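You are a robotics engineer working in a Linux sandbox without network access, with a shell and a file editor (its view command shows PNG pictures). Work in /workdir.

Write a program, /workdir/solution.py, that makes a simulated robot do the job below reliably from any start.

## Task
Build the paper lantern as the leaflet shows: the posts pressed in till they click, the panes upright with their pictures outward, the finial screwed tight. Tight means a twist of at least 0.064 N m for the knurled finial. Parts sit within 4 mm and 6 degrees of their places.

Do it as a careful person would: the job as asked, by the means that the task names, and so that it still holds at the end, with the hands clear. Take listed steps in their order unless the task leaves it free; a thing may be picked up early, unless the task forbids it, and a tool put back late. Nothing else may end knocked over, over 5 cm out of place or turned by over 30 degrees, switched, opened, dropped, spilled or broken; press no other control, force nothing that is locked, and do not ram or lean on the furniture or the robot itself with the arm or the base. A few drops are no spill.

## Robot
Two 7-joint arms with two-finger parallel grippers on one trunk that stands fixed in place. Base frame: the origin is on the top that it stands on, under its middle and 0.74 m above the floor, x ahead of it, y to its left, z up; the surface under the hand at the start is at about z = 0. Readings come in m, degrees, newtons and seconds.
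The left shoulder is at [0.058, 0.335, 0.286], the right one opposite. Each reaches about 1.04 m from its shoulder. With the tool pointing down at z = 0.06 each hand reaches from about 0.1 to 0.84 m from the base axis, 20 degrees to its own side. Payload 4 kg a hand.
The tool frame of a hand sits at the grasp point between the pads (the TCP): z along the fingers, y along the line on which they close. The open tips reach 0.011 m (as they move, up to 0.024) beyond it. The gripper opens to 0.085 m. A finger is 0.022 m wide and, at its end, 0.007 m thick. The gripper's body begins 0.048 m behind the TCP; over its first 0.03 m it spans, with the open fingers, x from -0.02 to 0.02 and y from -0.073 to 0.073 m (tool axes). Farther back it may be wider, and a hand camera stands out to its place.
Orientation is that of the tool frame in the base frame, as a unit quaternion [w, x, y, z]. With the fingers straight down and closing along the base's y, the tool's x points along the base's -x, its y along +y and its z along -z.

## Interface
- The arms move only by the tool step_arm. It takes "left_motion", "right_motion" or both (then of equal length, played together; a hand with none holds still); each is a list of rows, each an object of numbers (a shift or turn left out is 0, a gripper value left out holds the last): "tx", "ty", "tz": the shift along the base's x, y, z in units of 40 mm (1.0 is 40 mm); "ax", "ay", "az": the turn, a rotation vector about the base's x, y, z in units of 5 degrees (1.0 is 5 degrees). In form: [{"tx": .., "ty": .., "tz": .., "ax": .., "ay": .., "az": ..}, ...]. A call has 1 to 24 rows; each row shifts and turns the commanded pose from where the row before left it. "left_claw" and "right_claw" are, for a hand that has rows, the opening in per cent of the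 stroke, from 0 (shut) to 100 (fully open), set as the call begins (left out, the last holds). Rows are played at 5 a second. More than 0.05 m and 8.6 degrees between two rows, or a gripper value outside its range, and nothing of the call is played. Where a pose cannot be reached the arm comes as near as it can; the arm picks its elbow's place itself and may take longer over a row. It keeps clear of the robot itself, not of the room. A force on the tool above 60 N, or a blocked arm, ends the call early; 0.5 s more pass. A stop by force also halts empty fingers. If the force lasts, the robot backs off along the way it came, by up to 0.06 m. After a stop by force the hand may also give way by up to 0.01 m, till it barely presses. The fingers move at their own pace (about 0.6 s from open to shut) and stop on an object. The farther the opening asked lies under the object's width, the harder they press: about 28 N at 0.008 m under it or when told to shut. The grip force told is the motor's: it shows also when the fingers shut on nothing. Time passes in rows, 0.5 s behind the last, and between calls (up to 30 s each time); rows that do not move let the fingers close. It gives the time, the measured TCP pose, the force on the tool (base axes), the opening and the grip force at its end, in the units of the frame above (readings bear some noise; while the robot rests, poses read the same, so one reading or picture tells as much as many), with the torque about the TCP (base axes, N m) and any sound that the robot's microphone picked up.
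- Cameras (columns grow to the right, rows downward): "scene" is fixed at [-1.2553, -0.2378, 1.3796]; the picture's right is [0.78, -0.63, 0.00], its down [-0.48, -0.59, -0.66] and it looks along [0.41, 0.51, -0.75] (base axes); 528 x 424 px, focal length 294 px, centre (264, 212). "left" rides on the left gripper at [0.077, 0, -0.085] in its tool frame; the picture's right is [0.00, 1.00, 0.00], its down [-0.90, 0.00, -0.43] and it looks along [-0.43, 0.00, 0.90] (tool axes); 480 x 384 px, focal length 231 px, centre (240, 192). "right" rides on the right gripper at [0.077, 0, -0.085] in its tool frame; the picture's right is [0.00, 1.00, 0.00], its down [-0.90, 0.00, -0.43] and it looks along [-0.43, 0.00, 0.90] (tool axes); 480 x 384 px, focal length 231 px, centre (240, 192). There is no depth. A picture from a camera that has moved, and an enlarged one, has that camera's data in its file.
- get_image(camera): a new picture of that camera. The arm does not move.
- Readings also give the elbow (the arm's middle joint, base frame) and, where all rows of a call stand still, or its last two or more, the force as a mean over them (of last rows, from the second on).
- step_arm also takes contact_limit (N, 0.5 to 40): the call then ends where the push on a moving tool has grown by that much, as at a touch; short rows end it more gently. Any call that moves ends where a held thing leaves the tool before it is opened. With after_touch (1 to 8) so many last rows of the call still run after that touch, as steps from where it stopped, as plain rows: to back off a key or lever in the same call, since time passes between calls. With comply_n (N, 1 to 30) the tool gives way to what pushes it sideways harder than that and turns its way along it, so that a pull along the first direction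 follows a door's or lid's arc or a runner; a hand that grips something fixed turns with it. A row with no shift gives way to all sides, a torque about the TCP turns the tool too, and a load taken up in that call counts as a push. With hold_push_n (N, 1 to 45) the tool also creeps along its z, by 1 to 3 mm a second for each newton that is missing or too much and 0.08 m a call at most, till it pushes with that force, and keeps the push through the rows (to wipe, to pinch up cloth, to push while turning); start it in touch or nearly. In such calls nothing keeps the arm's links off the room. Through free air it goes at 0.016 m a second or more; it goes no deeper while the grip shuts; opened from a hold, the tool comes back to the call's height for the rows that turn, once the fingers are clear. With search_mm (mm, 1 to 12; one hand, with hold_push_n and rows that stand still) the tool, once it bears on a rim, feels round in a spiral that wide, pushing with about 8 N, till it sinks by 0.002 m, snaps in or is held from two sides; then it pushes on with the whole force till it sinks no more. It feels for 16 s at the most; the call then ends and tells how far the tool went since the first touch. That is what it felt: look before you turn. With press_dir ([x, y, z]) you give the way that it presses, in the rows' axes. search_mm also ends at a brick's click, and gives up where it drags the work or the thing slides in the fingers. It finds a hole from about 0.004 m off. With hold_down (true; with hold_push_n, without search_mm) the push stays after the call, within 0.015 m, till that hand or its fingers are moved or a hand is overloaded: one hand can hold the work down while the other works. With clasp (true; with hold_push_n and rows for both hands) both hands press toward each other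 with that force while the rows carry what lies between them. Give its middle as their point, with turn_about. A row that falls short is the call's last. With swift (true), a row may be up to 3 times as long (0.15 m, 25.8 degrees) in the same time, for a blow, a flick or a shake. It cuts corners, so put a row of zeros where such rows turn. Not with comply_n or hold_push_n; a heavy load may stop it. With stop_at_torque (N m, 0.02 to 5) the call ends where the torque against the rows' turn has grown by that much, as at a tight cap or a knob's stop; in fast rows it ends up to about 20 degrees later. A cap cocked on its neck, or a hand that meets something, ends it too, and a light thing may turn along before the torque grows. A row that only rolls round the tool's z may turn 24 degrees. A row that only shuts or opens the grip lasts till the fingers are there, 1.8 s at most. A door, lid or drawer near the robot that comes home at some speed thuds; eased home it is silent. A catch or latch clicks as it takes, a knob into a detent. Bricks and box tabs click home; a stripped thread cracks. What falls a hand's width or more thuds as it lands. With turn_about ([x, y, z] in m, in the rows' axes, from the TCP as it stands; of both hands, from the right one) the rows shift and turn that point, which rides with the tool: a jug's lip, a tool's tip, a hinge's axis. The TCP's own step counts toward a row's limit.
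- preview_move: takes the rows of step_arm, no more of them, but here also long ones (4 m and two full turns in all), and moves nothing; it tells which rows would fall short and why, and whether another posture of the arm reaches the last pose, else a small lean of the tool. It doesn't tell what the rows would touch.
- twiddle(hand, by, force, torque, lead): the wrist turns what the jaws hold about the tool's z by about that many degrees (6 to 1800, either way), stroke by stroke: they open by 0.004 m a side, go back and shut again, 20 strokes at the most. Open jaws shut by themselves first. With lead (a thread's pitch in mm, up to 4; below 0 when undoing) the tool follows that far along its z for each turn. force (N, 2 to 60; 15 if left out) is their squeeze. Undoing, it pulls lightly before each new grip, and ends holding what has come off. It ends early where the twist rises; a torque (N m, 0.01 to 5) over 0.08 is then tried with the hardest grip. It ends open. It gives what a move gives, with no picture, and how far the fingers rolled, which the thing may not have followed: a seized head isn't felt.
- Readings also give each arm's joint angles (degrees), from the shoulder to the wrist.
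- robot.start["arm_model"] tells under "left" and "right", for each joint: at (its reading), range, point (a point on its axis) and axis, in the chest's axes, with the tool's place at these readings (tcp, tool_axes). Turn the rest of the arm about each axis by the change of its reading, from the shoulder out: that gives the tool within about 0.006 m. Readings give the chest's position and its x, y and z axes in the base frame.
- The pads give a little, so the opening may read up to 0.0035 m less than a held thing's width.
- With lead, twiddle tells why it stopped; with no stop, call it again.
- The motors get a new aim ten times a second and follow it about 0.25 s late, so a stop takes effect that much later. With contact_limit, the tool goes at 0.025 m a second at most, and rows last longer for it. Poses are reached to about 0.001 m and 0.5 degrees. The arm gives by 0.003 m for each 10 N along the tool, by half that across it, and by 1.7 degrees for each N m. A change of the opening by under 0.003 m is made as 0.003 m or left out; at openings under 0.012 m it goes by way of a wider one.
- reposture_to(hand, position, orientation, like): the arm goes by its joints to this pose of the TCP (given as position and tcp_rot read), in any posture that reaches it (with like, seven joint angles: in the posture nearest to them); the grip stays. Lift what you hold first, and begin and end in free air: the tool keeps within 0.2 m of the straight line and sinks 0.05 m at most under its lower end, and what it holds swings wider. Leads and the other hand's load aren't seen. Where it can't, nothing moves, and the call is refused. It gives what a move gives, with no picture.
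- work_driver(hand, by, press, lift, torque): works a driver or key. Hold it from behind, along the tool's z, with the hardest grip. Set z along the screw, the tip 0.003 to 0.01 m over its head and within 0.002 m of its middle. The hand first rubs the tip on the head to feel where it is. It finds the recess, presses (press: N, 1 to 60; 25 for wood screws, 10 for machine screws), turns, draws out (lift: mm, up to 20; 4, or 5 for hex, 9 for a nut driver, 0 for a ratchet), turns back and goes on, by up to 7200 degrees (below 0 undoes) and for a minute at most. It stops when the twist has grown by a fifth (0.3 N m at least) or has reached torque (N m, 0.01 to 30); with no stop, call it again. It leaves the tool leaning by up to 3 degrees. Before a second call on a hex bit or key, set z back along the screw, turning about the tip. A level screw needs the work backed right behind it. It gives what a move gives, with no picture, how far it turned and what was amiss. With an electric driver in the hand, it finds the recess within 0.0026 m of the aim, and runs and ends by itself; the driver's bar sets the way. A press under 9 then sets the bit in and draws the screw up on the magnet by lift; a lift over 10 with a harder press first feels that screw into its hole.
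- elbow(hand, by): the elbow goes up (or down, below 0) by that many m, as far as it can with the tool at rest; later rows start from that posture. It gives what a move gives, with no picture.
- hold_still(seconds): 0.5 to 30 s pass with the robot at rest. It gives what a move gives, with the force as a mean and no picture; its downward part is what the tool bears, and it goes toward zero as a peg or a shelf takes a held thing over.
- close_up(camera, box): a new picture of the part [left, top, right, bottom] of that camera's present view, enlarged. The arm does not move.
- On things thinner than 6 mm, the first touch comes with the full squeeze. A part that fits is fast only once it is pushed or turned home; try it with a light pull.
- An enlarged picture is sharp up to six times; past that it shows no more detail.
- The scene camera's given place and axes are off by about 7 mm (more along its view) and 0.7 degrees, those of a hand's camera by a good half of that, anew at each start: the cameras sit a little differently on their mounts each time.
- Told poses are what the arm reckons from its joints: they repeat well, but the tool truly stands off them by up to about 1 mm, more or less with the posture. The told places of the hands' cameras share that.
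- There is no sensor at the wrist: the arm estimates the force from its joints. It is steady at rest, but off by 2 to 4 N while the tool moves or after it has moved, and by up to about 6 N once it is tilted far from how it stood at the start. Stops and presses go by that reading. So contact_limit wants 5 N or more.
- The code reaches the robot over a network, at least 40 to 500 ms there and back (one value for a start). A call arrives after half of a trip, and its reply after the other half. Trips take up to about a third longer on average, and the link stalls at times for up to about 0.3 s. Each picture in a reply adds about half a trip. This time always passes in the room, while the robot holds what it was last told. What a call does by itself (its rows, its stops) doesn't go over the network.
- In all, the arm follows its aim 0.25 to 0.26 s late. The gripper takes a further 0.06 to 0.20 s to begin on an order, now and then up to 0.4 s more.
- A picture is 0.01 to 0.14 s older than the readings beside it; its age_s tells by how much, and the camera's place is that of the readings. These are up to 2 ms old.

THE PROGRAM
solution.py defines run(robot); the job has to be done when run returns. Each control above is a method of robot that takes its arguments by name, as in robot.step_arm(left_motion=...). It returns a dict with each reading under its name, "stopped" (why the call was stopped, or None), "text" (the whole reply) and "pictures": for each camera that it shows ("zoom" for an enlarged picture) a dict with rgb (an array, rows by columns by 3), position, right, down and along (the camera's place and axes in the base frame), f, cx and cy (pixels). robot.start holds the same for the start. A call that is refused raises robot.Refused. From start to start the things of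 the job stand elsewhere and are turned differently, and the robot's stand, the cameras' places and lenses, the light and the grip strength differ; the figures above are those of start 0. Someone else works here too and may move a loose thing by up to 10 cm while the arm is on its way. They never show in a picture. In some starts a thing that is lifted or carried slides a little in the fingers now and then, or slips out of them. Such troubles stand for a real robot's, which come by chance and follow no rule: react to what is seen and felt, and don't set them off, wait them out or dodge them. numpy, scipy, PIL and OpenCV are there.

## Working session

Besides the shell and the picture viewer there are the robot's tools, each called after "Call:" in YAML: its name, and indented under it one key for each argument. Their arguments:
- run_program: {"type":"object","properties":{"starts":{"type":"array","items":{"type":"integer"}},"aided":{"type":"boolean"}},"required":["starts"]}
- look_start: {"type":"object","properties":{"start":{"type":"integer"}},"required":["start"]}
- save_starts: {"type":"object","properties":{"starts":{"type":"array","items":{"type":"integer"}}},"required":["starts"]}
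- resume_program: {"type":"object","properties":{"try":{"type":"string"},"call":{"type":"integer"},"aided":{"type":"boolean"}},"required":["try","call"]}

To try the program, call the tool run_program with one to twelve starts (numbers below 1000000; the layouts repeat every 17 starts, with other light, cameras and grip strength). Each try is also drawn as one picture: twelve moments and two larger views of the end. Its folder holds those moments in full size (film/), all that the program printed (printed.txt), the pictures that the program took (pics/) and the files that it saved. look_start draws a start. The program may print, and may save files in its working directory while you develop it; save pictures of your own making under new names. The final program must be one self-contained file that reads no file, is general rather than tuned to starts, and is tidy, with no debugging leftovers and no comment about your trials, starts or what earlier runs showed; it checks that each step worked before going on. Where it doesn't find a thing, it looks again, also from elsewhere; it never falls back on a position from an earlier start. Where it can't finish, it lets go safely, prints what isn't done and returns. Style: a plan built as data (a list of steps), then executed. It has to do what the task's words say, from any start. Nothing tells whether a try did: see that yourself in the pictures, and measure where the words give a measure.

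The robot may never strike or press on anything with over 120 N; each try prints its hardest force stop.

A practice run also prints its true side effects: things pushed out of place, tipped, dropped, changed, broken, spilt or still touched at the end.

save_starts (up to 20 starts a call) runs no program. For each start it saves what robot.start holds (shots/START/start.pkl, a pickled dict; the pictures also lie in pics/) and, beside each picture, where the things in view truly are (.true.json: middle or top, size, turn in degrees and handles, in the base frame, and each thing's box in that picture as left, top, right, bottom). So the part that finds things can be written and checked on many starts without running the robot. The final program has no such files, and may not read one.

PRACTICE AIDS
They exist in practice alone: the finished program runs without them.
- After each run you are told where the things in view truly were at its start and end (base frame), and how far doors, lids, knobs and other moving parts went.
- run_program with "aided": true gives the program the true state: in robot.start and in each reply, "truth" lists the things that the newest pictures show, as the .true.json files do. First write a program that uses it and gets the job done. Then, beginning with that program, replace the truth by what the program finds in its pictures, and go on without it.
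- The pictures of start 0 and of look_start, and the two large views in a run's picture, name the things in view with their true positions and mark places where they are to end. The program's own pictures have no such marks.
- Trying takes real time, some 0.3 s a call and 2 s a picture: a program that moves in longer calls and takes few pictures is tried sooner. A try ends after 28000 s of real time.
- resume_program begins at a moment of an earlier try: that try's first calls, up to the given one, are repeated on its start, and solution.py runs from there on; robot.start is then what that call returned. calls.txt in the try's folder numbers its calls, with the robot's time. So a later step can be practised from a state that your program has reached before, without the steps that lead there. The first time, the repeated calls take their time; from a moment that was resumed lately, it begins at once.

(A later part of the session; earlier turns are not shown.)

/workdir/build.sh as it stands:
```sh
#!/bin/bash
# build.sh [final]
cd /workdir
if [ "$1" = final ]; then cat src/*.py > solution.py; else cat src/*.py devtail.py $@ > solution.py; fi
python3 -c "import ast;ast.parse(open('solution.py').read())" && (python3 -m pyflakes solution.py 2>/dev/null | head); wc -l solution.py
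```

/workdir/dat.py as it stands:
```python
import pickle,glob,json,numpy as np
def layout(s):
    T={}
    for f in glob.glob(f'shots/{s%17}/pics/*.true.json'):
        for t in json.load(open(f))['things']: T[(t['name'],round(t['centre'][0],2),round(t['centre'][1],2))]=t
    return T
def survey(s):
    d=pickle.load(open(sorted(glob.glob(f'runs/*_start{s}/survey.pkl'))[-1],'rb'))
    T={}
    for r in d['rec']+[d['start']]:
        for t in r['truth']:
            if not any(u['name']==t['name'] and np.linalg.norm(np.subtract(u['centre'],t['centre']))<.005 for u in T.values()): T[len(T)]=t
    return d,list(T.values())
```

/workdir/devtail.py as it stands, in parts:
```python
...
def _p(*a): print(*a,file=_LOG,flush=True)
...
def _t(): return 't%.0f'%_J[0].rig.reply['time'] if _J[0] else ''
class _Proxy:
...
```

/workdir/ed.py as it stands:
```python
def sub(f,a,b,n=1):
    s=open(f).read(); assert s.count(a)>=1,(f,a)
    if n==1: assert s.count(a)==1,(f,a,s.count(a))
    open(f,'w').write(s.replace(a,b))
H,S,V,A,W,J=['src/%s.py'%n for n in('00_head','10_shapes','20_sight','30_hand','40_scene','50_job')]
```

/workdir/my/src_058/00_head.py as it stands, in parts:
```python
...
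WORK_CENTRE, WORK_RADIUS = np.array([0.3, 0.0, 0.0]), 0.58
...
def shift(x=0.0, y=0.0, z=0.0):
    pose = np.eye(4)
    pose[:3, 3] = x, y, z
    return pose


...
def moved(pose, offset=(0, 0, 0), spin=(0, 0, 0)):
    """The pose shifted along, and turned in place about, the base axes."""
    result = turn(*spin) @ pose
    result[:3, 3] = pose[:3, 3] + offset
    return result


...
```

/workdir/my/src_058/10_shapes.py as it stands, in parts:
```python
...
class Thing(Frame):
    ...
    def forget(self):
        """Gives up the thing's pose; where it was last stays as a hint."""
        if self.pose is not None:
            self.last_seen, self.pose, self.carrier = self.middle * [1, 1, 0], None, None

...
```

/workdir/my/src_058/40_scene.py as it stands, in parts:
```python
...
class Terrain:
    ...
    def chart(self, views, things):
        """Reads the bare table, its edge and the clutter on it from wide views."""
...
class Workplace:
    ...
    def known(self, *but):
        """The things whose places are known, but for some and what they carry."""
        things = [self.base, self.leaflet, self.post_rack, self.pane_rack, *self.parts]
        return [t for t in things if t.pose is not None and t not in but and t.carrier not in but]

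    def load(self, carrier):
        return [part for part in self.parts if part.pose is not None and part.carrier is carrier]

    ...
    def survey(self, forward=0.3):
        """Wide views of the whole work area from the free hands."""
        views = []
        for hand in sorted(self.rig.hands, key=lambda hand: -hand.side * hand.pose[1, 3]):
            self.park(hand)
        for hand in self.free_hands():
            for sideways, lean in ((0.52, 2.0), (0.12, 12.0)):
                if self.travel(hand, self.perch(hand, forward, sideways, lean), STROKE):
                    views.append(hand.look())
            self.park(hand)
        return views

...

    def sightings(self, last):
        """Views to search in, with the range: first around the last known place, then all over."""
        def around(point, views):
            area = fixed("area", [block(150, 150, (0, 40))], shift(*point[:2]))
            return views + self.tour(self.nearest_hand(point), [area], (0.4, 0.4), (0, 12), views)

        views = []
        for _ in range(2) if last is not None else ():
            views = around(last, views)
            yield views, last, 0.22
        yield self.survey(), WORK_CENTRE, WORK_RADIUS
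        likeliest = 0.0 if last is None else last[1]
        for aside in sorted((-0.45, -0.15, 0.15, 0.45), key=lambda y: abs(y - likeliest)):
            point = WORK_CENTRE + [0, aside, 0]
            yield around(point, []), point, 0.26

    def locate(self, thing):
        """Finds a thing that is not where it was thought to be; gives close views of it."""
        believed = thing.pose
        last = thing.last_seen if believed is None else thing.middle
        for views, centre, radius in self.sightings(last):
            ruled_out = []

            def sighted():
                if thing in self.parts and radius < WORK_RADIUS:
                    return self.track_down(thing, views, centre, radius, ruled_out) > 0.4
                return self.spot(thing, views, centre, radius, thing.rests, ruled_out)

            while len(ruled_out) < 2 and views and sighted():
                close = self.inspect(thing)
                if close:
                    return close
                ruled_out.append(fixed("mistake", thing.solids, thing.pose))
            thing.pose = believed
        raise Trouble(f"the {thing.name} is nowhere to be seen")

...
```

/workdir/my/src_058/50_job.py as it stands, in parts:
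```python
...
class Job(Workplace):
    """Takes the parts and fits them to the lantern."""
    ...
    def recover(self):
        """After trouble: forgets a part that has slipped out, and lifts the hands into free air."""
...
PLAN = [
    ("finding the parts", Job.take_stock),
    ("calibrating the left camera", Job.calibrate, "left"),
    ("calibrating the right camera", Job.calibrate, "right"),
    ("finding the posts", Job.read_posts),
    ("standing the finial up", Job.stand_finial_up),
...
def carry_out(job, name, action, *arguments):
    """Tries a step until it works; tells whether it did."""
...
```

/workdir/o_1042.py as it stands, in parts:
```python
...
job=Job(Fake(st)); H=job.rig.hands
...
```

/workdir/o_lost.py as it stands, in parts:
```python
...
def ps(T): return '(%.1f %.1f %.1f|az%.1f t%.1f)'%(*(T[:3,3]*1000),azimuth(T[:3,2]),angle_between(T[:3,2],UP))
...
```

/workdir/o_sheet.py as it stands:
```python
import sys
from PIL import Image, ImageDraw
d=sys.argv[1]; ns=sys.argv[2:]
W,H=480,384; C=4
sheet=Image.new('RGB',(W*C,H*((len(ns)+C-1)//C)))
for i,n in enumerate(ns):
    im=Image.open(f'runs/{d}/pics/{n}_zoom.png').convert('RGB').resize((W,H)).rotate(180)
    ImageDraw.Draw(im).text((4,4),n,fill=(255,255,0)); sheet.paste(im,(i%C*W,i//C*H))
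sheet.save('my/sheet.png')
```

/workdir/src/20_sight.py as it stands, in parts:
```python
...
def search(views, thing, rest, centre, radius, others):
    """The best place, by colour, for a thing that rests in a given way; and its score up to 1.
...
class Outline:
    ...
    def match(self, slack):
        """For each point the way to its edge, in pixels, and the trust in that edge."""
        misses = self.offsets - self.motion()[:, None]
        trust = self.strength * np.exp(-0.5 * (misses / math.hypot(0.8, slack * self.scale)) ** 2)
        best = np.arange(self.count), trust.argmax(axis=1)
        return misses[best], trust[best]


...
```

```bash
cd /workdir && cat o_1042.py; cat dv.py; grep -n "get_image\|close_up" runs/059_start1042/calls.txt | sed -n 1,200p | awk '{print $1,$2,$4,$5,$6,$7}' | cut -c1-90 | sed -n 30,75p
```

```text
from o_lost import *
D='runs/059_start1042/pics/'
st=pickle.load(open('shots/800/start.pkl','rb'))
job=Job(Fake(st)); H=job.rig.hands
def V(n,h,opening=.085):
    f=glob.glob(D+'%03d_*.png'%n)[0]; p=off.picture(f); tool=told_camera(p)@inverse(H[h].mount)
    v=View(p,H[h].lens,job.rig.stand+[fixed('g',gripper(opening),tool)],H[h].table_tint); H[h].table_tint=v.table_tint; return v
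V(18,0); V(27,1)
job.base.pose=shift(.3,0,0)
for h,ns in((0,(39,43,48,52)),(1,(66,70,77,80))):
    vs=[V(n,h) for n in ns]; found=[(v,job.base_in(v,job.base.pose)) for v in vs]; found=[f for f in found if f[1] is not None]
    ok=job.reconcile(H[h],*zip(*found))
    if __name__=='__main__': print(h,ok,len(found),(H[h].lens.pose[:3,3]*1e3).round(1),ps(job.base.pose))
job.leaflet.pose=pickle.load(open(sorted(glob.glob('runs/050_start1030/state_*.pkl'))[-1],'rb'))['things'][1][0]
job.post_rack.pose=shift(.26,-.237,0)@turn(z=-122); job.pane_rack.pose=shift(.235,.252,0)@turn(z=-11)
job.roof.pose=shift(.417,-.19,0)
job.posts[0].pose,job.posts[0].carrier=SOCKETS[0],job.base
if __name__=='__main__':
    print(ps(job.posts[0].world))
    post=job.posts[1]
    for ns,h,c,r in(((243,247),0,(.34,-.05,0),.22),((243,247),1,(.34,-.05,0),.22),((250,254),0,(.34,-.05,0),.1),((250,254),1,(.34,-.05,0),.1)):
        vs=[V(n,h) for n in ns]; post.pose=None
        s=job.track_down(post,vs,np.array(c),r); print(ns,h,round(s,2),post.pose is not None and (ps(post.pose),(post.middle*1e3).round()))
job.posts[2].pose,job.posts[3].pose=shift(.25,-.196,.01)@turn(z=-122),shift(.269,-.279,.01)@turn(z=-122)
for p in job.posts[2:]: p.attach(job.post_rack)
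job.posts[1].pose=None
# offline helpers
import glob,pickle,numpy as np,cv2,time
exec(''.join(open(f).read() for f in sorted(glob.glob('src/[0-2]*.py'))))
import dat
def tool(reply,h):
    w,x,y,z=reply[h+'_tcp_rot']; T=shift(*reply[h+'_position']); T[:3,:3]=Rotation.from_quat([x,y,z,w]).as_matrix(); return T
def parts(reply):
    out=[make_mast()]
    for h,s in(('left',1),('right',-1)):
        T=tool(reply,h); out.append(fixed('g',gripper(reply[h+'_grip_width']),T))
        e=np.array(reply[h+'_elbow']); w=apply(T,[0,0,-.3095]); sh=np.array([.06,s*.335,.286])
        out.append(fixed('a',[limb(np.array([.06,s*.33,0]),sh,.05),limb(sh,e,.05),limb(e,w,.048),limb(w,apply(T,[0,0,-.17]),.046)]))
    return out
def draw(view,things,others=(),k=1,rot=False):
    im=cv2.resize(view.rgb[...,::-1].astype(np.uint8),None,fx=k,fy=k,interpolation=cv2.INTER_CUBIC)
    for t in things:
        if t.pose is None: continue
        o=Outline(view,t,[u for u in list(things)+list(others) if u is not t and u.pose is not None],3*MM)
        if not o.count: continue
        m,tr=o.match(.4*MM)
        for p,w in zip(o.pixels,tr):
            q=np.rint((p+.5)*k-.5).astype(int); cv2.circle(im,(int(q[0]),int(q[1])),0 if k==1 else 1,(0,255,0) if w>.2 else (255,0,255),-1)
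    return cv2.rotate(im,cv2.ROTATE_180) if rot else im
def sheet(ims,cols,name='my/a.png'):
    ims=list(ims)
    while len(ims)%cols: ims.append(np.zeros_like(ims[0]))
    cv2.imwrite(name,np.vstack([np.hstack(ims[i:i+cols]) for i in range(0,len(ims),cols)]))
def ps(T):
    return '(%.1f %.1f %.1f | yaw %.1f tilt %.1f)'%(*(T[:3,3]*1000),azimuth(T[:3,0]),angle_between(T[:3,2],UP))
183:183 306.5 close_up   
187:187 311.9 close_up   
199:199 330.6 close_up   
204:204 341.9 close_up   
207:207 344.0 close_up   
211:211 348.9 close_up   
214:214 351.4 close_up   
218:218 356.2 close_up   
221:221 358.4 close_up   
225:225 363.3 close_up   
228:228 366.2 close_up   
232:232 371.1 close_up   
235:235 374.6 close_up   
239:239 380.2 close_up   
242:242 384.4 close_up   
246:246 389.4 close_up   
252:252 400.0 close_up   
256:256 408.6 close_up   
260:260 414.1 close_up   
264:264 420.6 close_up   
270:270 434.5 close_up   
276:276 445.7 close_up   
279:279 450.7 close_up   
284:284 461.3 close_up   
288:288 466.2 close_up   
294:294 479.4 get_image   
297:297 482.8 get_image   
302:302 487.8 get_image   
305:305 491.2 get_image   
310:310 503.7 close_up   
314:314 508.6 close_up   
319:319 517.2 close_up   
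322:322 527.2 close_up   
326:326 532.8 close_up   
330:330 538.3 close_up   
333:333 544.2 close_up   
337:337 549.1 close_up   
340:340 553.2 close_up   
344:344 558.1 close_up   
349:349 567.5 close_up   
352:352 574.3 close_up   
357:357 583.7 close_up   
361:361 588.6 close_up   
367:367 600.3 close_up   
371:371 605.2 close_up   
377:377 615.9 close_up   
```

```bash
cd /workdir && cat > e.py <<'EOF'
from ed import *
sub(W,'''    def sightings(self, last):
        """Views to search in, with the range: first around the last known place, then all over."""
''','''    def catch_up(self, views, sought):
        """Notes where large things have been moved to, lest they be taken for the thing sought."""
        for thing in (self.roof, self.post_rack, self.pane_rack):
            if views and thing in self.known(sought) and thing.carrier is None and not thing.askew:
                others = self.known(thing)
                pose, score = search(views, thing, thing.rests[0], thing.middle, 0.12, others)
                offset = (pose - thing.pose)[:3, 3]
                if score > 0.2 and np.linalg.norm(offset) > 0.015:
                    thing.pose = moved(thing.pose, offset)

    def sightings(self, sought):
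        """Views to search in, with the range: first around the last known place, then all over."""
''')
sub(W,'''        views = []
        for _ in range(2) if last is not None else ():
            views = around(last, views)
            yield views, last, 0.22
        yield self.survey(), WORK_CENTRE, WORK_RADIUS
''','''        views, last = [], sought.last_seen if sought.pose is None else sought.middle
        for _ in range(2) if last is not None else ():
            views = around(last, views)
            yield views, last, 0.22
        views = self.survey()
        self.catch_up(views, sought)
        yield views, WORK_CENTRE, WORK_RADIUS
''')
sub(W,'''        last = thing.last_seen if believed is None else thing.middle
        for views, centre, radius in self.sightings(last):
''','''        for views, centre, radius in self.sightings(thing):
''')
EOF
PYTHONPATH=. python3 e.py && cat o_lost.py | head -30; cat > o_catch.py <<'EOF'
from o_1042 import *
import json
print([os.path.basename(f) for f in sorted(glob.glob(D+'*')) if re.match(r'(29|30)\d_.*png',os.path.basename(f))])
vs=[V(295,0),V(298,0),V(303,1),V(306,1)]
_s=search
import o_lost
for t in (job.roof,job.post_rack,job.pane_rack):
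    p,s=search(vs,t,t.rests[0],t.middle,.12,job.known(t)); print(t.name,ps(t.pose),ps(p),round(s,2))
job.catch_up(vs,job.posts[1])
for t in (job.roof,job.post_rack,job.pane_rack): print(t.name,ps(t.pose))
EOF
sed -i '1a import os,re' o_catch.py; python3 o_catch.py
```

```text
# offline cases of dropped parts
import glob,pickle,numpy as np,cv2,time,sys,re,os,json
exec(''.join(open(f).read() for f in sorted(glob.glob('src/*.py'))))
import off
class Fake:
    class Refused(Exception): pass
    def __init__(s,start): s.start=start
def job_at(name,step):
    job=Job(Fake(pickle.load(open('shots/800/start.pkl','rb'))))
    st=pickle.load(open('runs/%s/state_%02d.pkl'%(name,step),'rb'))
    things=[job.base,job.leaflet,job.post_rack,job.pane_rack,*job.parts]; by={t.name:t for t in things[:4]}
    for i,t in enumerate(things):
        t.pose,c=st['things'][i]; t.carrier=by.get(c)
    return job
def views_of(name,ns):
    r=off.Run(name); out=[]
    for n in ns:
        v=r.view(n); out.append(View(off.picture(r.pic[n]),Frame(v.lens.pose),[fixed('g',gripper(v.opening),v.tool)],v.table_tint))
    return out,r
def sheet(views,thing,others,name='my/a.png'):
    ims=[]
    for v in views:
        im=v.rgb[...,::-1].astype(np.uint8).copy(); o=Outline(v,thing,others,3*MM)
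        if o.count:
            for p,w in zip(o.pixels,o.match(.4*MM)[1]):
                x,y=np.rint(p).astype(int); im[y:y+2,x:x+2]=(0,255,0) if w>.2 else (255,0,255)
        ims.append(im)
    return ims
def ps(T): return '(%.1f %.1f %.1f|az%.1f t%.1f)'%(*(T[:3,3]*1000),azimuth(T[:3,2]),angle_between(T[:3,2],UP))
if __name__=='__main__':
['291_zoom.png', '295_zoom.png', '299_zoom.png', '303_zoom.png']Traceback (most recent call last):
  File "/workdir/o_catch.py", line 5, in <module>
    vs=[V(295,0),V(298,0),V(303,1),V(306,1)]
                 ~^^^^^^^
  File "/workdir/o_1042.py", line 6, in V
    f=glob.glob(D+'%03d_*.png'%n)[0]; p=off.picture(f); tool=told_camera(p)@inverse(H[h].mount)
      ~~~~~~~~~~~~~~~~~~~~~~~~~~~^^^
IndexError: list index out of range
```

```bash
cd /workdir && ls runs/059_start1042/pics | sed -n 50,75p | tr '\n' ' '
```

```text
1030_left.png 1035_right.json 1035_right.png 1038_right.json 1038_right.png 103_zoom.json 103_zoom.png 1044_zoom.json 1044_zoom.png 1048_zoom.json 1048_zoom.png 1052_zoom.json 1052_zoom.png 1056_zoom.json 1056_zoom.png 1060_zoom.json 1060_zoom.png 1064_zoom.json 1064_zoom.png 1067_zoom.json 1067_zoom.png 1071_zoom.json 1071_zoom.png 1074_zoom.json 1074_zoom.png 1078_zoom.json 
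```

```bash
cd /workdir && ls runs/059_start1042/pics | grep -v "zoom\|json" | sort -n | tr '\n' ' '
```

```text
000_left.png 000_right.png 000_scene.png 018_left.png 021_left.png 027_right.png 031_right.png 336_left.png 339_left.png 344_right.png 347_right.png 569_left.png 572_left.png 578_right.png 581_right.png 799_left.png 802_left.png 807_right.png 810_right.png 1027_left.png 1030_left.png 1035_right.png 1038_right.png 
```

```bash
cd /workdir && cat > o_catch.py <<'EOF'
from o_1042 import *
for a,b,c,d in((336,339,344,347),(569,572,578,581),(799,802,807,810)):
    job.roof.pose=shift(.417,-.19,0)
    vs=[V(a,0),V(b,0),V(c,1),V(d,1)]
    for t in (job.roof,job.post_rack,job.pane_rack):
        p,s=search(vs,t,t.rests[0],t.middle,.12,job.known(t)); print(t.name,ps(t.pose),ps(p),round(s,2))
    job.catch_up(vs,job.posts[1])
    print('->',[ps(t.pose) for t in (job.roof,job.post_rack,job.pane_rack)])
EOF
python3 o_catch.py; grep -i "roof\|rack" runs/059_start1042/printed.txt | head
```

```text
roof (417.0 -190.0 0.0|az0.0 t0.0) (409.5 -148.8 0.0|az0.0 t0.0) 0.57
post rack (260.0 -237.0 0.0|az0.0 t0.0) (260.0 -240.3 0.0|az0.0 t0.0) 0.49
pane rack (235.0 252.0 0.0|az0.0 t0.0) (235.0 252.0 0.0|az0.0 t0.0) 0.6
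-> ['(409.5 -148.8 0.0|az0.0 t0.0)', '(260.0 -237.0 0.0|az0.0 t0.0)', '(235.0 252.0 0.0|az0.0 t0.0)']
roof (417.0 -190.0 0.0|az0.0 t0.0) (409.5 -148.8 0.0|az0.0 t0.0) 0.56
post rack (260.0 -237.0 0.0|az0.0 t0.0) (260.0 -240.3 0.0|az0.0 t0.0) 0.48
pane rack (235.0 252.0 0.0|az0.0 t0.0) (235.0 252.0 0.0|az0.0 t0.0) 0.61
-> ['(409.5 -148.8 0.0|az0.0 t0.0)', '(260.0 -237.0 0.0|az0.0 t0.0)', '(235.0 252.0 0.0|az0.0 t0.0)']
roof (417.0 -190.0 0.0|az0.0 t0.0) (409.5 -148.8 0.0|az0.0 t0.0) 0.56
post rack (260.0 -237.0 0.0|az0.0 t0.0) (260.0 -240.3 0.0|az0.0 t0.0) 0.48
pane rack (235.0 252.0 0.0|az0.0 t0.0) (235.0 252.0 0.0|az0.0 t0.0) 0.61
-> ['(409.5 -148.8 0.0|az0.0 t0.0)', '(260.0 -237.0 0.0|az0.0 t0.0)', '(235.0 252.0 0.0|az0.0 t0.0)']
Not done: pressing in post 2; pressing in post 3; pressing in post 4; setting in the tea light; finding the panes; sliding in the house pane; sliding in the moon pane; sliding in the tree pane; sliding in the star pane; putting on the roof; putting on the finial; screwing the finial tight; standing clear
```

```bash
cd /workdir && ./build.sh
```

```text
2864 solution.py
```

Call:
run_program:
  starts: [1042]
  aided: true

```text
start 1042: the program ran to its end; ended at 1090 s after 603 calls; force stops 0; side effects: none; picture: runs/060_start1042/film.png
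truly, at the start (base frame, m): battery tea light middle [0.253, -0.354, 0.019], turned -79.0 degrees; tree pane middle [0.186, 0.202, 0.058], turned -101.0 degrees; moon pane middle [0.208, 0.316, 0.058], turned -101.0 degrees; house pane middle [0.265, 0.187, 0.058], turned -101.0 degrees; lantern roof middle [0.417, -0.19, 0.029], turned 179.0 degrees; grooved post middle [0.25, -0.196, 0.069], turned -122.0 degrees; grooved post middle [0.301, -0.228, 0.069], turned -122.0 degrees; grooved post middle [0.218, -0.247, 0.069], turned -122.0 degrees; grooved post middle [0.269, -0.279, 0.069], turned -122.0 degrees; leaflet middle [0.593, -0.025, 0.133], turned -90.0 degrees; post rack middle [0.26, -0.237, 0.011], turned -122.0 degrees; folded pink t-shirt middle [0.539, 0.335, 0.031], turned 91.0 degrees; lantern base middle [0.3, 0.0, 0.013], turned -90.0 degrees; folded pink t-shirt middle [0.54, 0.343, 0.01], turned 89.0 degrees
truly, at the end (base frame, m): battery tea light middle [0.301, 0.0, 0.039], turned -138.0 degrees; star pane middle [0.255, 0.0, 0.078], turned -90.0 degrees; tree pane middle [0.3, -0.045, 0.078], turned 0.0 degrees; moon pane middle [0.3, 0.045, 0.078], turned -180.0 degrees; house pane middle [0.345, 0.0, 0.078], turned 90.0 degrees; lantern roof middle [0.3, 0.0, 0.153], turned -179.0 degrees; grooved post middle [0.255, -0.045, 0.073], turned -90.0 degrees; grooved post middle [0.345, 0.045, 0.073], turned -89.0 degrees; grooved post middle [0.255, 0.045, 0.073], turned -90.0 degrees; grooved post middle [0.345, -0.045, 0.073], turned -90.0 degrees; teal pen cap middle [0.501, -0.674, 0.036], turned 90.0 degrees; pink t-shirt middle [0.529, 0.683, 0.03], its own corners (two of the hem, then the upper outer ends) [[0.564, 0.672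, 0.002], [0.554, 0.614, 0.002], [0.573, 0.651, 0.023], [0.494, 0.683, 0.002]], the middle of its top edge [0.496, 0.62, 0.002], 21% lying open
The lantern is built.
```

```bash
cd /workdir; python3 chk.py 060; grep -v "^      #" runs/060_start1042/log.txt | sed -n '/pressing in post 2/,/pressing in post 3/p' | cut -c1-230 | head -60
```

```text
060_start1042 L5 ['t1090'] OK []
STEP pressing in post 2 t273 call 175
   grasp post right pick (275.4 -282.1 133.4|y-31.8 t164.9) strain 0.07 place (351.5 -44.4 137.6|y-0.0 t165.0) strain 0.00 cpu1.1
   fit039 t290 post 0.92 (269.9 -278.6 10.5|y58.0 t0.7) | post[0.1,0.5,0.2,-0.8,-0.2,-0.2] cpu0.0
   home_in [ 0.6 -0.4 -0. ] -> [ 0.6 -0.4 -0. ] ang 0.36
   fit040 t294 post 0.92 (269.4 -278.7 11.0|y57.9 t0.9) | post[-0.4,0.5,0.5,-0.2,0,-0.1] cpu0.0
   fit041 t301 base 0.78 (301.7 0.3 0.5|y0.2 t0.0) post 0.84  | base[1.8,-0.3,0,0,0,0.2] cpu0.0
   meas042 t313 post 0.88 (349.2 -44.6 42.2|y89.7 t0.3) 0.00/0.88/0.88/0.87/0.58/0.55 inhand [0.4, 1.1, -1.2] [-0.5, -0.5, 0.3] base (300.8 0.3 0.8|y-0.1 t0.2) views 2
   home_in [1.1 0.9 0.5] -> [-0.1  0.4 -0.3] ang 0.61
STEP pressing in post 3 t326 call 208
```

```bash
cd /workdir && ls -t my/*.py | head -20; for f in $(ls -t my/x_*.py | head -3); do echo "== $f"; cat $f; done; sed -n 172,215p runs/059_start1042/calls.txt | cut -c1-170
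```

```text
my/final_058.py
my/probe_tail.py
my/final_049.py
my/final_047.py
my/final_042.py
my/final_039.py
my/x_short.py
my/x_bias.py
my/x_hem.py
my/x_fish.py
my/e4.py
my/e3.py
my/e_tidy2.py
my/e_tidy1.py
my/ex2.py
my/d2.py
my/e2.py
my/e1.py
my/d1.py
my/ex1.py
== my/x_short.py

PLAN[:]=PLAN[:5]+PLAN[-1:]
== my/x_bias.py

_sp=Job.seat_pane; _K=[0]
def _seat(self,hand,seat):
    e=[(0,2.6),(0,-2.6),(0,3.2),(0,-3.2)][_K[0]%4]; _K[0]+=1
    _p('   BIAS',e); _sp(self,hand,seat@shift(e[0]*MM,e[1]*MM))
Job.seat_pane=_seat
== my/x_hem.py

# ---- practice harness: drops small parts beside other things
_R=[None]
def _spoil(job,part):
    if _R[0] is None: _R[0]=np.random.default_rng(int(job.rig.robot.start['pictures']['scene']['rgb'].sum()))
    r=_R[0]
    if part.holder: job.put_away(part.holder)
    if part.pose is None: job.locate(part)
    for _ in range(4):
        try: job.take(part,part.grasps,lambda:job.standing_places(part) if part.upright else []); break
        except NoGrasp: job.improve(part)
    hand=part.holder
    for _ in range(300):
        o=[job.roof,job.base,job.base,job.post_rack][r.integers(4)]
        half=o.corners[:,0].max()
        P=o.world@turn(z=90*r.integers(4))@shift(half+part.radius*r.uniform(.5,1),r.uniform(-.04,.04),r.uniform(.05,.075))@turn(z=r.uniform(0,360))@turn(y=r.uniform(45,70))
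        tool=P@inverse(part.pose)
        if job.awkwardness(hand,part,tool,.07)<math.inf and job.travel(hand,tool): break
    _p('   DROP',part.name,_ps(part.world),'beside',o.name)
    hand.held=None; hand.set_opening(part.grasp.width+.02); hand.play([STILL]*8); part.forget(); hand.resync()
    job.rise(hand,.08)
def _tea(job): _spoil(job,job.tea_light)
def _fin(job): _spoil(job,job.finial)
def _up(job):
    keep=job.finial; job.finial=job.tea_light
    try: job.stand_finial_up()
    finally: job.finial=keep
_P=PLAN[:5]
for _k in range(3): _P+=[('spoil finial',_fin),PLAN[4],('spoil tea',_tea),('stand tea',_up)]
_PLAN+=[('spoil tea',),('spoil finial',),('stand tea',)]
PLAN=_P
172 289.2 s step_arm
173 291.4 s step_arm
174 293.1 s step_arm
175 294.2 s step_arm
176 295.4 s preview_move
177 298.3 s step_arm
178 301.2 s step_arm
179 303.1 s step_arm
180 303.3 s preview_move
181 306.2 s step_arm
182 306.4 s preview_move
183 306.5 s close_up
184 307.9 s step_arm
185 310.6 s step_arm
186 311.7 s step_arm
187 311.9 s close_up
188 313.9 s step_arm
189 314.1 s preview_move
190 315.8 s step_arm
191 316.1 s preview_move
192 318.6 s step_arm
193 318.8 s preview_move
194 321.7 s step_arm
195 324.6 s step_arm
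196 326.4 s step_arm
197 326.8 s preview_move
198 330.5 s step_arm
199 330.6 s close_up
200 331.1 s preview_move
201 334.4 s step_arm
202 338.4 s step_arm
203 341.7 s step_arm
204 341.9 s close_up
205 342.6 s preview_move
206 343.9 s step_arm
207 344.0 s close_up
208 344.5 s preview_move
209 347.0 s step_arm
210 348.7 s step_arm
211 348.9 s close_up
212 349.9 s preview_move
213 351.2 s step_arm
214 351.4 s close_up
215 351.9 s preview_move
```

```bash
cd /workdir && cat my/probe_tail.py; sed -n 1,135p src/30_hand.py
```

```text
def run(robot):
    import pickle
    st = pickle.load(open('/workdir/shots/0/start.pkl', 'rb')) if False else None
    print(robot.start["text"])
# ---------------------------------------------------------------- arms

class Hand(Frame):
    """One arm with its gripper and camera; its frame is the tool's."""

    def __init__(self, rig, name):
        super().__init__()
        self.rig, self.name = rig, name
        self.side = 1.0 if name == "left" else -1.0
        start = rig.reply
        model = start["arm_model"][name]
        chest = shift(*start["chest position"])
        chest[:3, :3] = np.transpose(start["chest axes"])
        foot, self.shoulder, _, elbow, _, wrist, _ = apply(chest, model["point"])
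        self.upper_arm = np.linalg.norm(elbow - self.shoulder)
        self.forearm = np.linalg.norm(wrist - elbow)
        self.length = np.linalg.norm(apply(chest, model["tcp"]) - wrist)
        self.swivel_sense = np.sign(model["axis"][0][2])
        self.roll_sense = np.sign(np.dot(model["axis"][6], model["tool_axes"][2]))
        self.column = fixed("column", [stack([(0, 48), (335, 48)], sides=16)], shift(*foot[:2]))
        self.parked = fixed("arm", [limb(self.shoulder, self.shoulder + 0.4 * UP, 0.05)])
        self.read_pose()
        self.resync()
        self.mount = inverse(self.pose) @ told_camera(start["pictures"][name])
        self.lens = Frame(np.eye(4))
        self.table_tint = self.held = None
        self.missed = []

    def reading(self, key):
        return self.rig.reply[f"{self.name}_{key}"]

    def read_pose(self):
        w, x, y, z = self.reading("tcp_rot")
        self.pose = shift(*self.reading("position"))
        self.pose[:3, :3] = Rotation.from_quat([x, y, z, w]).as_matrix()

    @property
    def opening(self):
        return float(np.clip(self.reading("grip_width"), 0.0, STROKE))

    @property
    def camera(self):
        """The camera's pose in the tool frame, as calibrated."""
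        return self.mount @ self.lens.pose

    def wrist(self, pose):
        return apply(pose, [0, 0, -self.length])

    def posture(self, pose):
        """Reach, wrist bend, last joint's angle and elbow for a tool pose, elbow up."""
        wrist = self.wrist(pose)
        reach = np.linalg.norm(wrist - self.shoulder)
        line = unit(wrist - self.shoulder)
        along = (self.upper_arm ** 2 - self.forearm ** 2 + reach ** 2) / (2 * reach)
        out = math.sqrt(max(self.upper_arm ** 2 - along ** 2, 1e-4))
        elbow = self.shoulder + along * line + out * unit(UP - line[2] * line)
        forearm = unit(wrist - elbow) @ pose[:3, :3]
        roll = -self.roll_sense * azimuth(forearm)
        return reach, angle_between(forearm, UP), roll, elbow

    def strain(self, pose):
        """0 for a comfortable tool pose; over 1 where the joints do not allow it.

        It grows each time that the arm falls short of a pose like this one.
        """
        reach, bend, roll, elbow = self.posture(pose)
        off_other_shoulder = np.linalg.norm(self.wrist(pose) - self.shoulder * [1, -1, 1])
        strain = max(0.0, (0.32 - reach) / 0.064, (reach - 0.64) / 0.078, (bend - 90) / 24,
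                     (35 - bend * self.crook(pose, elbow)) / 23, (abs(roll) - 115) / 55,
                     (0.24 - self.swing(pose)) / 0.1, (0.17 - off_other_shoulder) / 0.03)
        gaps = [gap(pose, goal) for goal in self.missed]
        return strain + 0.25 * sum(distance < 0.08 and angle < 10 for distance, angle in gaps)

    def crook(self, pose, elbow):
        """How much a wrist's bend counts: fully downward, partly sideways and not at all upward."""
        x, y, z = unit(self.wrist(pose) - elbow)
        down, aside = unit(np.array([[x * z, y * z, z * z - 1], [-y, x, 0]]) @ pose[:3, 2])
        return math.hypot(max(down, 0.0), 0.7 * aside)

    def swing(self, pose):
        """The wrist's distance from the shoulder's upright axis; less where it is behind it."""
        ahead, aside = (self.wrist(pose) - self.shoulder)[:2]
        return math.hypot(max(ahead, 0.0), aside)

    @property
    def flipped(self):
        """Whether the wrist has swung over to its other side."""
        return self.reading("joint angles")[5] < 0

    @property
    def twisted(self):
        """Whether the arm has wound itself far out of its upright plane."""
        joints = self.reading("joint angles")
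        return abs(joints[2]) > 60 or abs(joints[4]) > 100 or self.flipped

    def reposture(self, goal):
        """Goes by the joints to a pose, with the arm in its upright plane; tells whether it did."""
        _, bend, roll, elbow = self.posture(goal)
        wrist, upper_arm = self.wrist(goal), elbow - self.shoulder
        like = [self.swivel_sense * azimuth(wrist - self.shoulder), angle_between(upper_arm, UP),
                0.0, angle_between(upper_arm, wrist - elbow), 0.0, bend, roll]
        x, y, z, w = Rotation.from_matrix(goal[:3, :3]).as_quat().tolist()
        for _ in range(6):
            with contextlib.suppress(Trouble):
                self.rig.call("reposture_to", hand=self.name, position=goal[:3, 3].tolist(),
                              orientation=[w, x, y, z], like=[float(angle) for angle in like])
                self.resync()
                return True
        return False

    def untwist(self, goal):
        """Unwinds the arm on its way to a pose high in the air.

        That is easiest with the upper arm upright, where the shoulder turns under a still hand.
        """
        if self.reposture(goal):
            return
        if gap(self.pose, goal)[0] < 0.03:
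            elbow, wrist = self.shoulder + self.upper_arm * UP, self.wrist(goal)
            drawn_in = moved(goal, elbow + self.forearm * unit(wrist - elbow) - wrist)
            self.move(drawn_in)
            if self.reposture(drawn_in):
                self.move(goal)
                return
        raise Trouble(f"the {self.name} arm finds no way to unwind")

    def body(self):
        """The arm and the gripper where they are now."""
        elbow = np.array(self.reading("elbow"))
        wrist, flange = self.wrist(self.pose), apply(self.pose, [0, 0, -0.2])
        arm = [limb(self.shoulder, elbow, 0.05), limb(elbow, wrist, 0.048),
               limb(wrist, flange, 0.046)]
        return [fixed("arm", arm), fixed("gripper", gripper(self.opening), self.pose)]

    def resync(self):
```

```bash
cd /workdir && ls -td runs/05[1-8]* ; grep -n "class Rig" -A62 src/30_hand.py; cat log.txt | head -0; ls runs/058*/; cat runs/058*/printed.txt | head -20; python3 o_sheet.py 059_start1042 208 212 216 228 232 243 247 2>&1 | tail -1; ls runs/059_start1042/pics | grep png | sort -n | awk -F_ '$1>190 && $1<260' | tr '\n' ' '
```

```text
runs/058_start1030
runs/057_start1030
runs/056_start1030
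runs/055_start1030
runs/054_start1030
runs/053_start1030
runs/052_start1030
runs/051_start1030
340:class Rig:
341-    """The robot with its latest readings."""
342-
343-    def __init__(self, robot):
344-        self.robot, self.reply = robot, robot.start
345-        self.hands = [Hand(self, "left"), Hand(self, "right")]
346-        self.stand = [make_mast()] + [hand.column for hand in self.hands]
347-        self.clicked, self.bumps = False, 0
348-
349-    def call(self, tool, **arguments):
350-        try:
351-            self.reply = getattr(self.robot, tool)(**arguments)
352-        except self.robot.Refused as refusal:
353-            raise Trouble(f"{tool} was refused: {refusal}") from refusal
354-        for hand in self.hands:
355-            hand.read_pose()
356-        heard = " ".join(line for line in self.reply["text"].splitlines() if "heard" in line)
357-        self.clicked |= "snap" in heard or "click" in heard
358-        return self.reply
359-
360-    def other(self, hand):
361-        return self.hands[hand is self.hands[0]]
362-
363-    def body(self):
364-        return self.stand + [thing for hand in self.hands for thing in hand.body()]
365-
366-
calls.txt
film
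film.png
printed.txt
solution.py
[-19.8, 10.0, 21.7, 75.2, -2.3, 94.4, -49.3] [0.3698 0.5701 0.4197] False 0.0024
FileNotFoundError: [Errno 2] No such file or directory: 'runs/059_start1042/pics/208_zoom.png'
192_zoom.png 199_zoom.png 217_zoom.png 221_zoom.png 234_zoom.png 240_zoom.png 243_zoom.png 247_zoom.png 250_zoom.png 254_zoom.png 258_zoom.png 
```

```bash
cd /workdir && tail -30 runs/058_start1030/solution.py; python3 o_sheet.py 059_start1042 192 199 217 221 234 240 243 247; awk '$1>=140 && $1<=206 {print $1,$2,$4}' runs/059_start1042/calls.txt | grep -v preview | tr '\n' ';'; python3 - <<'EOF'
import glob,os
d='runs/059_start1042'
ns=[int(l.split()[0]) for l in open(d+'/calls.txt') if 'get_image' in l or 'close_up' in l]
fs=sorted((f for f in glob.glob(d+'/pics/*.png') if not os.path.basename(f).startswith('000')),key=lambda f:int(os.path.basename(f).split('_')[0]))
print([(n,os.path.basename(f)[:-4]) for n,f in zip(ns,fs)][:40])
EOF
```

```text
                job.recover()
            action(job, *arguments)
            return True
        except Trouble as trouble:
            print(f"{name}: {trouble}")
            if job.rig.bumps >= BUMPS:
                break
    return False


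def run(robot):
    job = Job(robot)
    for index, step in enumerate(PLAN):
        if not carry_out(job, *step):
            carry_out(job, "letting go", Job.give_up)
            print("Not done:", "; ".join(name for name, *_ in PLAN[index:]))
            return
    print("The lantern is built.")


def run(robot):
    import pickle, types
    st = {'arm_model': {'left': {'at': [-24.87, 19.35, 17.96, 87.07, -6.07, 74.56, -136.43], 'range': [[-175.0, 175.0], [-126.0, 126.0], [-175.0, 175.0], [2.0, 145.0], [-175.0, 175.0], [-117.0, 117.0], [-175.0, 175.0]], 'point': [[0.06, 0.33, -0.1283], [0.0577, 0.3349, 0.0], [0.1183, 0.37, 0.1985], [0.1858, 0.3946, 0.3964], [0.3357, 0.5282, 0.3402], [0.4099, 0.5983, 0.312], [0.4099, 0.5982, 0.1445]], 'axis': [[0.0, 0.0, -1.0], [-0.4206, 0.9072, 0.0], [0.3006, 0.1394, 0.9435], [-0.6641, 0.7406, 0.1022], [0.699, 0.6636, -0.2665], [-0.6884, 0.7253, 0.0003], [-0.0004, 0.0, -1.0]], 'slides': [False, False, False, False, False, False, False], 'tcp': [0.4099, 0.5982, 0.0025], 'tool_axes': [[-1.0, 0.001, 0.0004], [0.001, 1.0, 0.0], [-0.0004, 0.0, -1.0]]}, 'right': {'at': [46.12, 23.2, -0.18, 87.92, 0.05, 68.95, 133.62], 'range': [[-175.0, 175.0], [-126.0, 126.0], [-175.0, 175.0], [2.0, 145.0], [-175.0, 175.0], [-117.0, 117.0], [-175.0, 175.0]], 'point': [[0.06, -0.33, -0.1283], [0.0639, -0.3337, 0.0], [0.1259, -0.2784, 0.1934], [0.1787, -0.2143, 0.3868], [0.3084, -0.0693, 0.3117], [0.3765, 0.0023, 0.2736], [0.3762, 0.0024, 0.1061]], 'axis': [[0.0, 0.0, 1.0], [-0.7208, 0.6931, 0.0], [-0.273, -0.2839, -0.9192], [-0.7229, 0.691, 0.0013], [-0.6443, -0.6746, 0.3602], [-0.7231, 0.6908, 0.0005], [0.0012, 0.0005, 1.0]], 'slides': [False, False, False, False, False, False, False], 'tcp': [0.376, 0.0023, -0.0359], 'tool_axes': [[-1.0, 0.0013, 0.0012],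 [0.0013, 1.0, -0.0005], [-0.0012, -0.0005, -1.0]]}}, 'pictures': {'scene': {'position': [-1.2553, -0.2378, 1.3796], 'right': [0.7765, -0.6301, 0.0], 'down': [-0.4752, -0.5855, -0.6568], 'along': [0.4139, 0.51, -0.754], 'f': 293.6, 'cx': 264.0, 'cy': 212.0, 'age_s': 0.126, 'rgb': None}, 'right': {'position': [0.2991, 0.0031, 0.3351], 'right': [0.0013, 1.0, 0.0013], 'down': [0.9027, -0.0017, 0.4302], 'along': [0.4302, 0.0006, -0.9027], 'f': 231.3, 'cx': 240.0, 'cy': 192.0, 'age_s': 0.113, 'rgb': None}, 'left': {'position': [0.3325, 0.5983, 0.3727], 'right': [0.0008, 1.0, 0.0017], 'down': [0.9025, -0.0014, 0.4308], 'along': [0.4308, 0.0012, -0.9025], 'f': 231.3, 'cx': 240.0, 'cy': 192.0, 'age_s': 0.118, 'rgb': None}}}
    class R:
        Refused = robot.Refused
        start = {**st, **{k: v for k, v in robot.start.items() if k != 'pictures'}}
        def __getattr__(s, k): return getattr(robot, k)
    job = Job(R()); hand = job.rig.hands[0]
    job.park(hand)
    print(hand.reading('joint angles'), hand.pose[:3, 3], hand.twisted, hand.opening)
140 245.1 step_arm;141 245.3 close_up;143 248.3 step_arm;144 250.0 step_arm;145 250.2 close_up;147 254.7 step_arm;149 255.1 close_up;150 256.5 step_arm;151 259.0 step_arm;152 259.1 close_up;153 261.2 step_arm;155 263.1 step_arm;157 265.4 step_arm;158 265.6 close_up;159 267.2 step_arm;160 268.1 step_arm;161 268.3 close_up;163 271.3 step_arm;164 274.2 step_arm;165 277.8 step_arm;166 280.5 step_arm;167 280.7 close_up;168 282.9 step_arm;169 284.0 step_arm;170 285.1 step_arm;171 287.0 step_arm;172 289.2 step_arm;173 291.4 step_arm;174 293.1 step_arm;175 294.2 step_arm;177 298.3 step_arm;178 301.2 step_arm;179 303.1 step_arm;181 306.2 step_arm;183 306.5 close_up;184 307.9 step_arm;185 310.6 step_arm;186 311.7 step_arm;187 311.9 close_up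;188 313.9 step_arm;190 315.8 step_arm;192 318.6 step_arm;194 321.7 step_arm;195 324.6 step_arm;196 326.4 step_arm;198 330.5 step_arm;199 330.6 close_up;201 334.4 step_arm;202 338.4 step_arm;203 341.7 step_arm;204 341.9 close_up;206 343.9 step_arm;[(14, '018_left'), (17, '021_left'), (22, '027_right'), (25, '031_right'), (31, '039_zoom'), (35, '043_zoom'), (39, '048_zoom'), (42, '052_zoom'), (52, '066_zoom'), (56, '070_zoom'), (61, '077_zoom'), (64, '080_zoom'), (68, '085_zoom'), (72, '090_zoom'), (79, '098_zoom'), (83, '103_zoom'), (87, '108_zoom'), (90, '111_zoom'), (103, '127_zoom'), (107, '131_zoom'), (112, '137_zoom'), (116, '141_zoom'), (141, '171_zoom'), (145, '175_zoom'), (149, '179_zoom'), (152, '183_zoom'), (158, '189_zoom'), (161, '192_zoom'), (167, '199_zoom'), (183, '217_zoom'), (187, '221_zoom'), (199, '234_zoom'), (204, '240_zoom'), (207, '243_zoom'), (211, '247_zoom'), (214, '250_zoom'), (218, '254_zoom'), (221, '258_zoom'), (225, '262_zoom'), (228, '265_zoom')]
```

View /workdir/my/sheet.png

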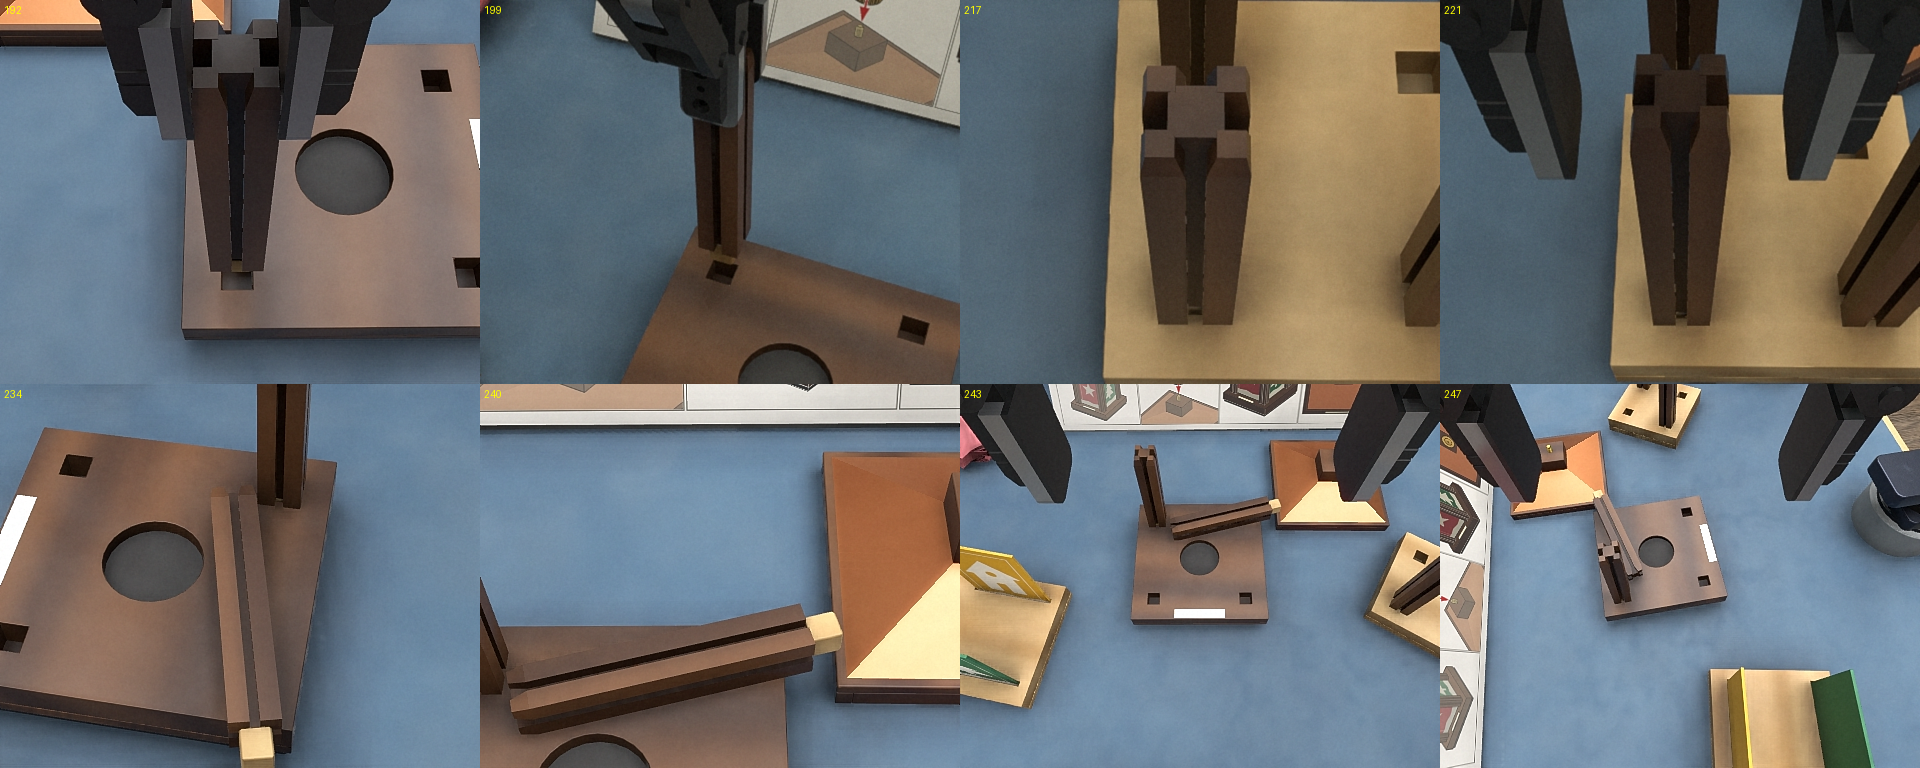

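```bash
cd /workdir && cat > mk_resume.py <<'EOF'
import pickle,sys,numpy as np
st=pickle.load(open('runs/060_start1042/state_06.pkl','rb'))
L=lambda a:None if a is None else np.asarray(a).tolist()
things={i:(L(p),c) for i,(p,c) in st['things'].items()}
hands=[(L(a),L(b),L(c)) for a,b,c in st['hands']]
cam={'position':[0,0,0],'right':[0,1,0],'down':[1,0,0],'along':[0,0,-1]}
open('my/x_resume.py','w').write('''

def run(robot):
    class R:
        Refused=robot.Refused
        start={**robot.start,'arm_model':%r,'pictures':{'left':%r,'right':%r}}
        def __getattr__(s,k): return getattr(robot,k)
    job=Job(_Proxy(R())); _J[0]=job
    things=[job.base,job.leaflet,job.post_rack,job.pane_rack,*job.parts]; by={t.name:t for t in things[:4]}
    for i,(p,c) in %r.items(): things[i].pose,things[i].carrier=None if p is None else np.array(p),by.get(c)
    for h,(a,b,c) in zip(job.rig.hands,%r): h.lens.pose,h.table_tint,h.mount=np.array(a),np.array(b),np.array(c)
    post=job.posts[1]; post.pose,post.carrier=shift(.345,-.045,.1),None; post.forget()
    job.recover(); job.terrain.chart(job.survey(),job.known())
    try:
        for step in PLAN[6:9]:
            if not carry_out(job,*step): print('failed',step[0]); break
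    finally: _p('END',_t()); _pk.dump(_TR,open('truth.pkl','wb'))
'''%(st['start']['arm_model'],cam,cam,things,hands))
EOF
python3 mk_resume.py && ./build.sh my/x_resume.py
```

```text
2881 solution.py
```

Call:
resume_program:
  try: "059_start1042"
  call: 196
  aided: true

```text
start 1042: the program crashed; ended at 348 s after 18 calls; force stops 0; side effects: none; picture: runs/061_start1042/film.png
truly, at the start (base frame, m): battery tea light middle [0.253, -0.354, 0.019], turned -79.0 degrees; tree pane middle [0.186, 0.202, 0.058], turned -101.0 degrees; moon pane middle [0.208, 0.316, 0.058], turned -101.0 degrees; house pane middle [0.265, 0.187, 0.058], turned -101.0 degrees; lantern roof middle [0.417, -0.19, 0.029], turned 179.0 degrees; grooved post middle [0.25, -0.196, 0.069], turned -122.0 degrees; grooved post middle [0.301, -0.228, 0.069], turned -122.0 degrees; grooved post middle [0.218, -0.247, 0.069], turned -122.0 degrees; grooved post middle [0.269, -0.279, 0.069], turned -122.0 degrees; leaflet middle [0.593, -0.025, 0.133], turned -90.0 degrees; post rack middle [0.26, -0.237, 0.011], turned -122.0 degrees; folded pink t-shirt middle [0.539, 0.335, 0.031], turned 91.0 degrees; lantern base middle [0.3, 0.0, 0.013], turned -90.0 degrees; folded pink t-shirt middle [0.54, 0.343, 0.01], turned 89.0 degrees
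truly, at the end (base frame, m): battery tea light middle [0.253, -0.354, 0.019], turned -79.0 degrees; star pane middle [0.281, 0.302, 0.058], turned -101.0 degrees; tree pane middle [0.186, 0.202, 0.058], turned -101.0 degrees; moon pane middle [0.208, 0.316, 0.058], turned -101.0 degrees; house pane middle [0.265, 0.187, 0.058], turned -101.0 degrees; lantern roof middle [0.407, -0.149, 0.029], turned 179.0 degrees; grooved post middle [0.25, -0.196, 0.069], turned -122.0 degrees; grooved post middle [0.345, 0.045, 0.073], turned -90.0 degrees; grooved post middle [0.342, -0.028, 0.035], turned 15.0 degrees; grooved post middle [0.269, -0.279, 0.069], turned -122.0 degrees; lantern base middle [0.3, 0.0, 0.013], turned -90.0 degrees; post rack middle [0.26, -0.238, 0.011], turned -122.0 degrees; leaflet middle [0.593, -0.025, 0.133], turned -90.0 degrees; pink t-shirt middle [0.529, 0.683, 0.03], its own corners (two of the hem, then the upper outer ends) [[0.564, 0.672, 0.002], [0.554, 0.614, 0.002], [0.573, 0.651, 0.023], [0.494, 0.683, 0.002]], the middle of its top edge [0.496, 0.62, 0.002], 21% lying open
Traceback (most recent call last):
  File "solution.py", line 2880, in run
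    if not carry_out(job,*step): print('failed',step[0]); break
           ~~~~~~~~~^^^^^^^^^^^
  File "solution.py", line 2836, in carry_out
    return _carry(job,name,action,*a)
  File "solution.py", line 2733, in carry_out
    action(job, *arguments)
    ~~~~~~^^^^^^^^^^^^^^^^^
  File "solution.py", line 2639, in fit_post
    self.confirm(post, SOCKETS[index] @ shift(z=1 * MM))
    ~~~~~~~~~~~~^^^^^^^^^^^^^^^^^^^^^^^^^^^^^^^^^^^^^^^^
  File "solution.py", line 2532, in confirm
    verdict = sits(self.close_views(part))
                   ~~~~~~~~~~~~~~~~^^^^^^
  File "solution.py", line 2501, in close_views
    return self.tour(hand, [part], (0.3, 0.3), (-25, -10), along=along)
           ~~~~~~~~~^^^^^^^^^^^^^^^^^^^^^^^^^^^^^^^^^^^^^^^^^^^^^^^^^^^
  File "solution.py", line 1607, in tour
    views.append(hand.look(points, 1.2 + 0.03 / np.ptp(points, axis=0).max()))
                 ~~~~~~~~~^^^^^^^^^^^^^^^^^^^^^^^^^^^^^^^^^^^^^^^^^^^^^^^^^^^
  File "solution.py", line 1335, in look
    box = None if points is None else self.frame_box(points, margin)
                                      ~~~~~~~~~~~~~~^^^^^^^^^^^^^^^^
  File "solution.py", line 1348, in frame_box
    size = np.array(whole["rgb"].shape[1::-1], float)
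                    ~~~~~^^^^^^^
KeyError: 'rgb'
```

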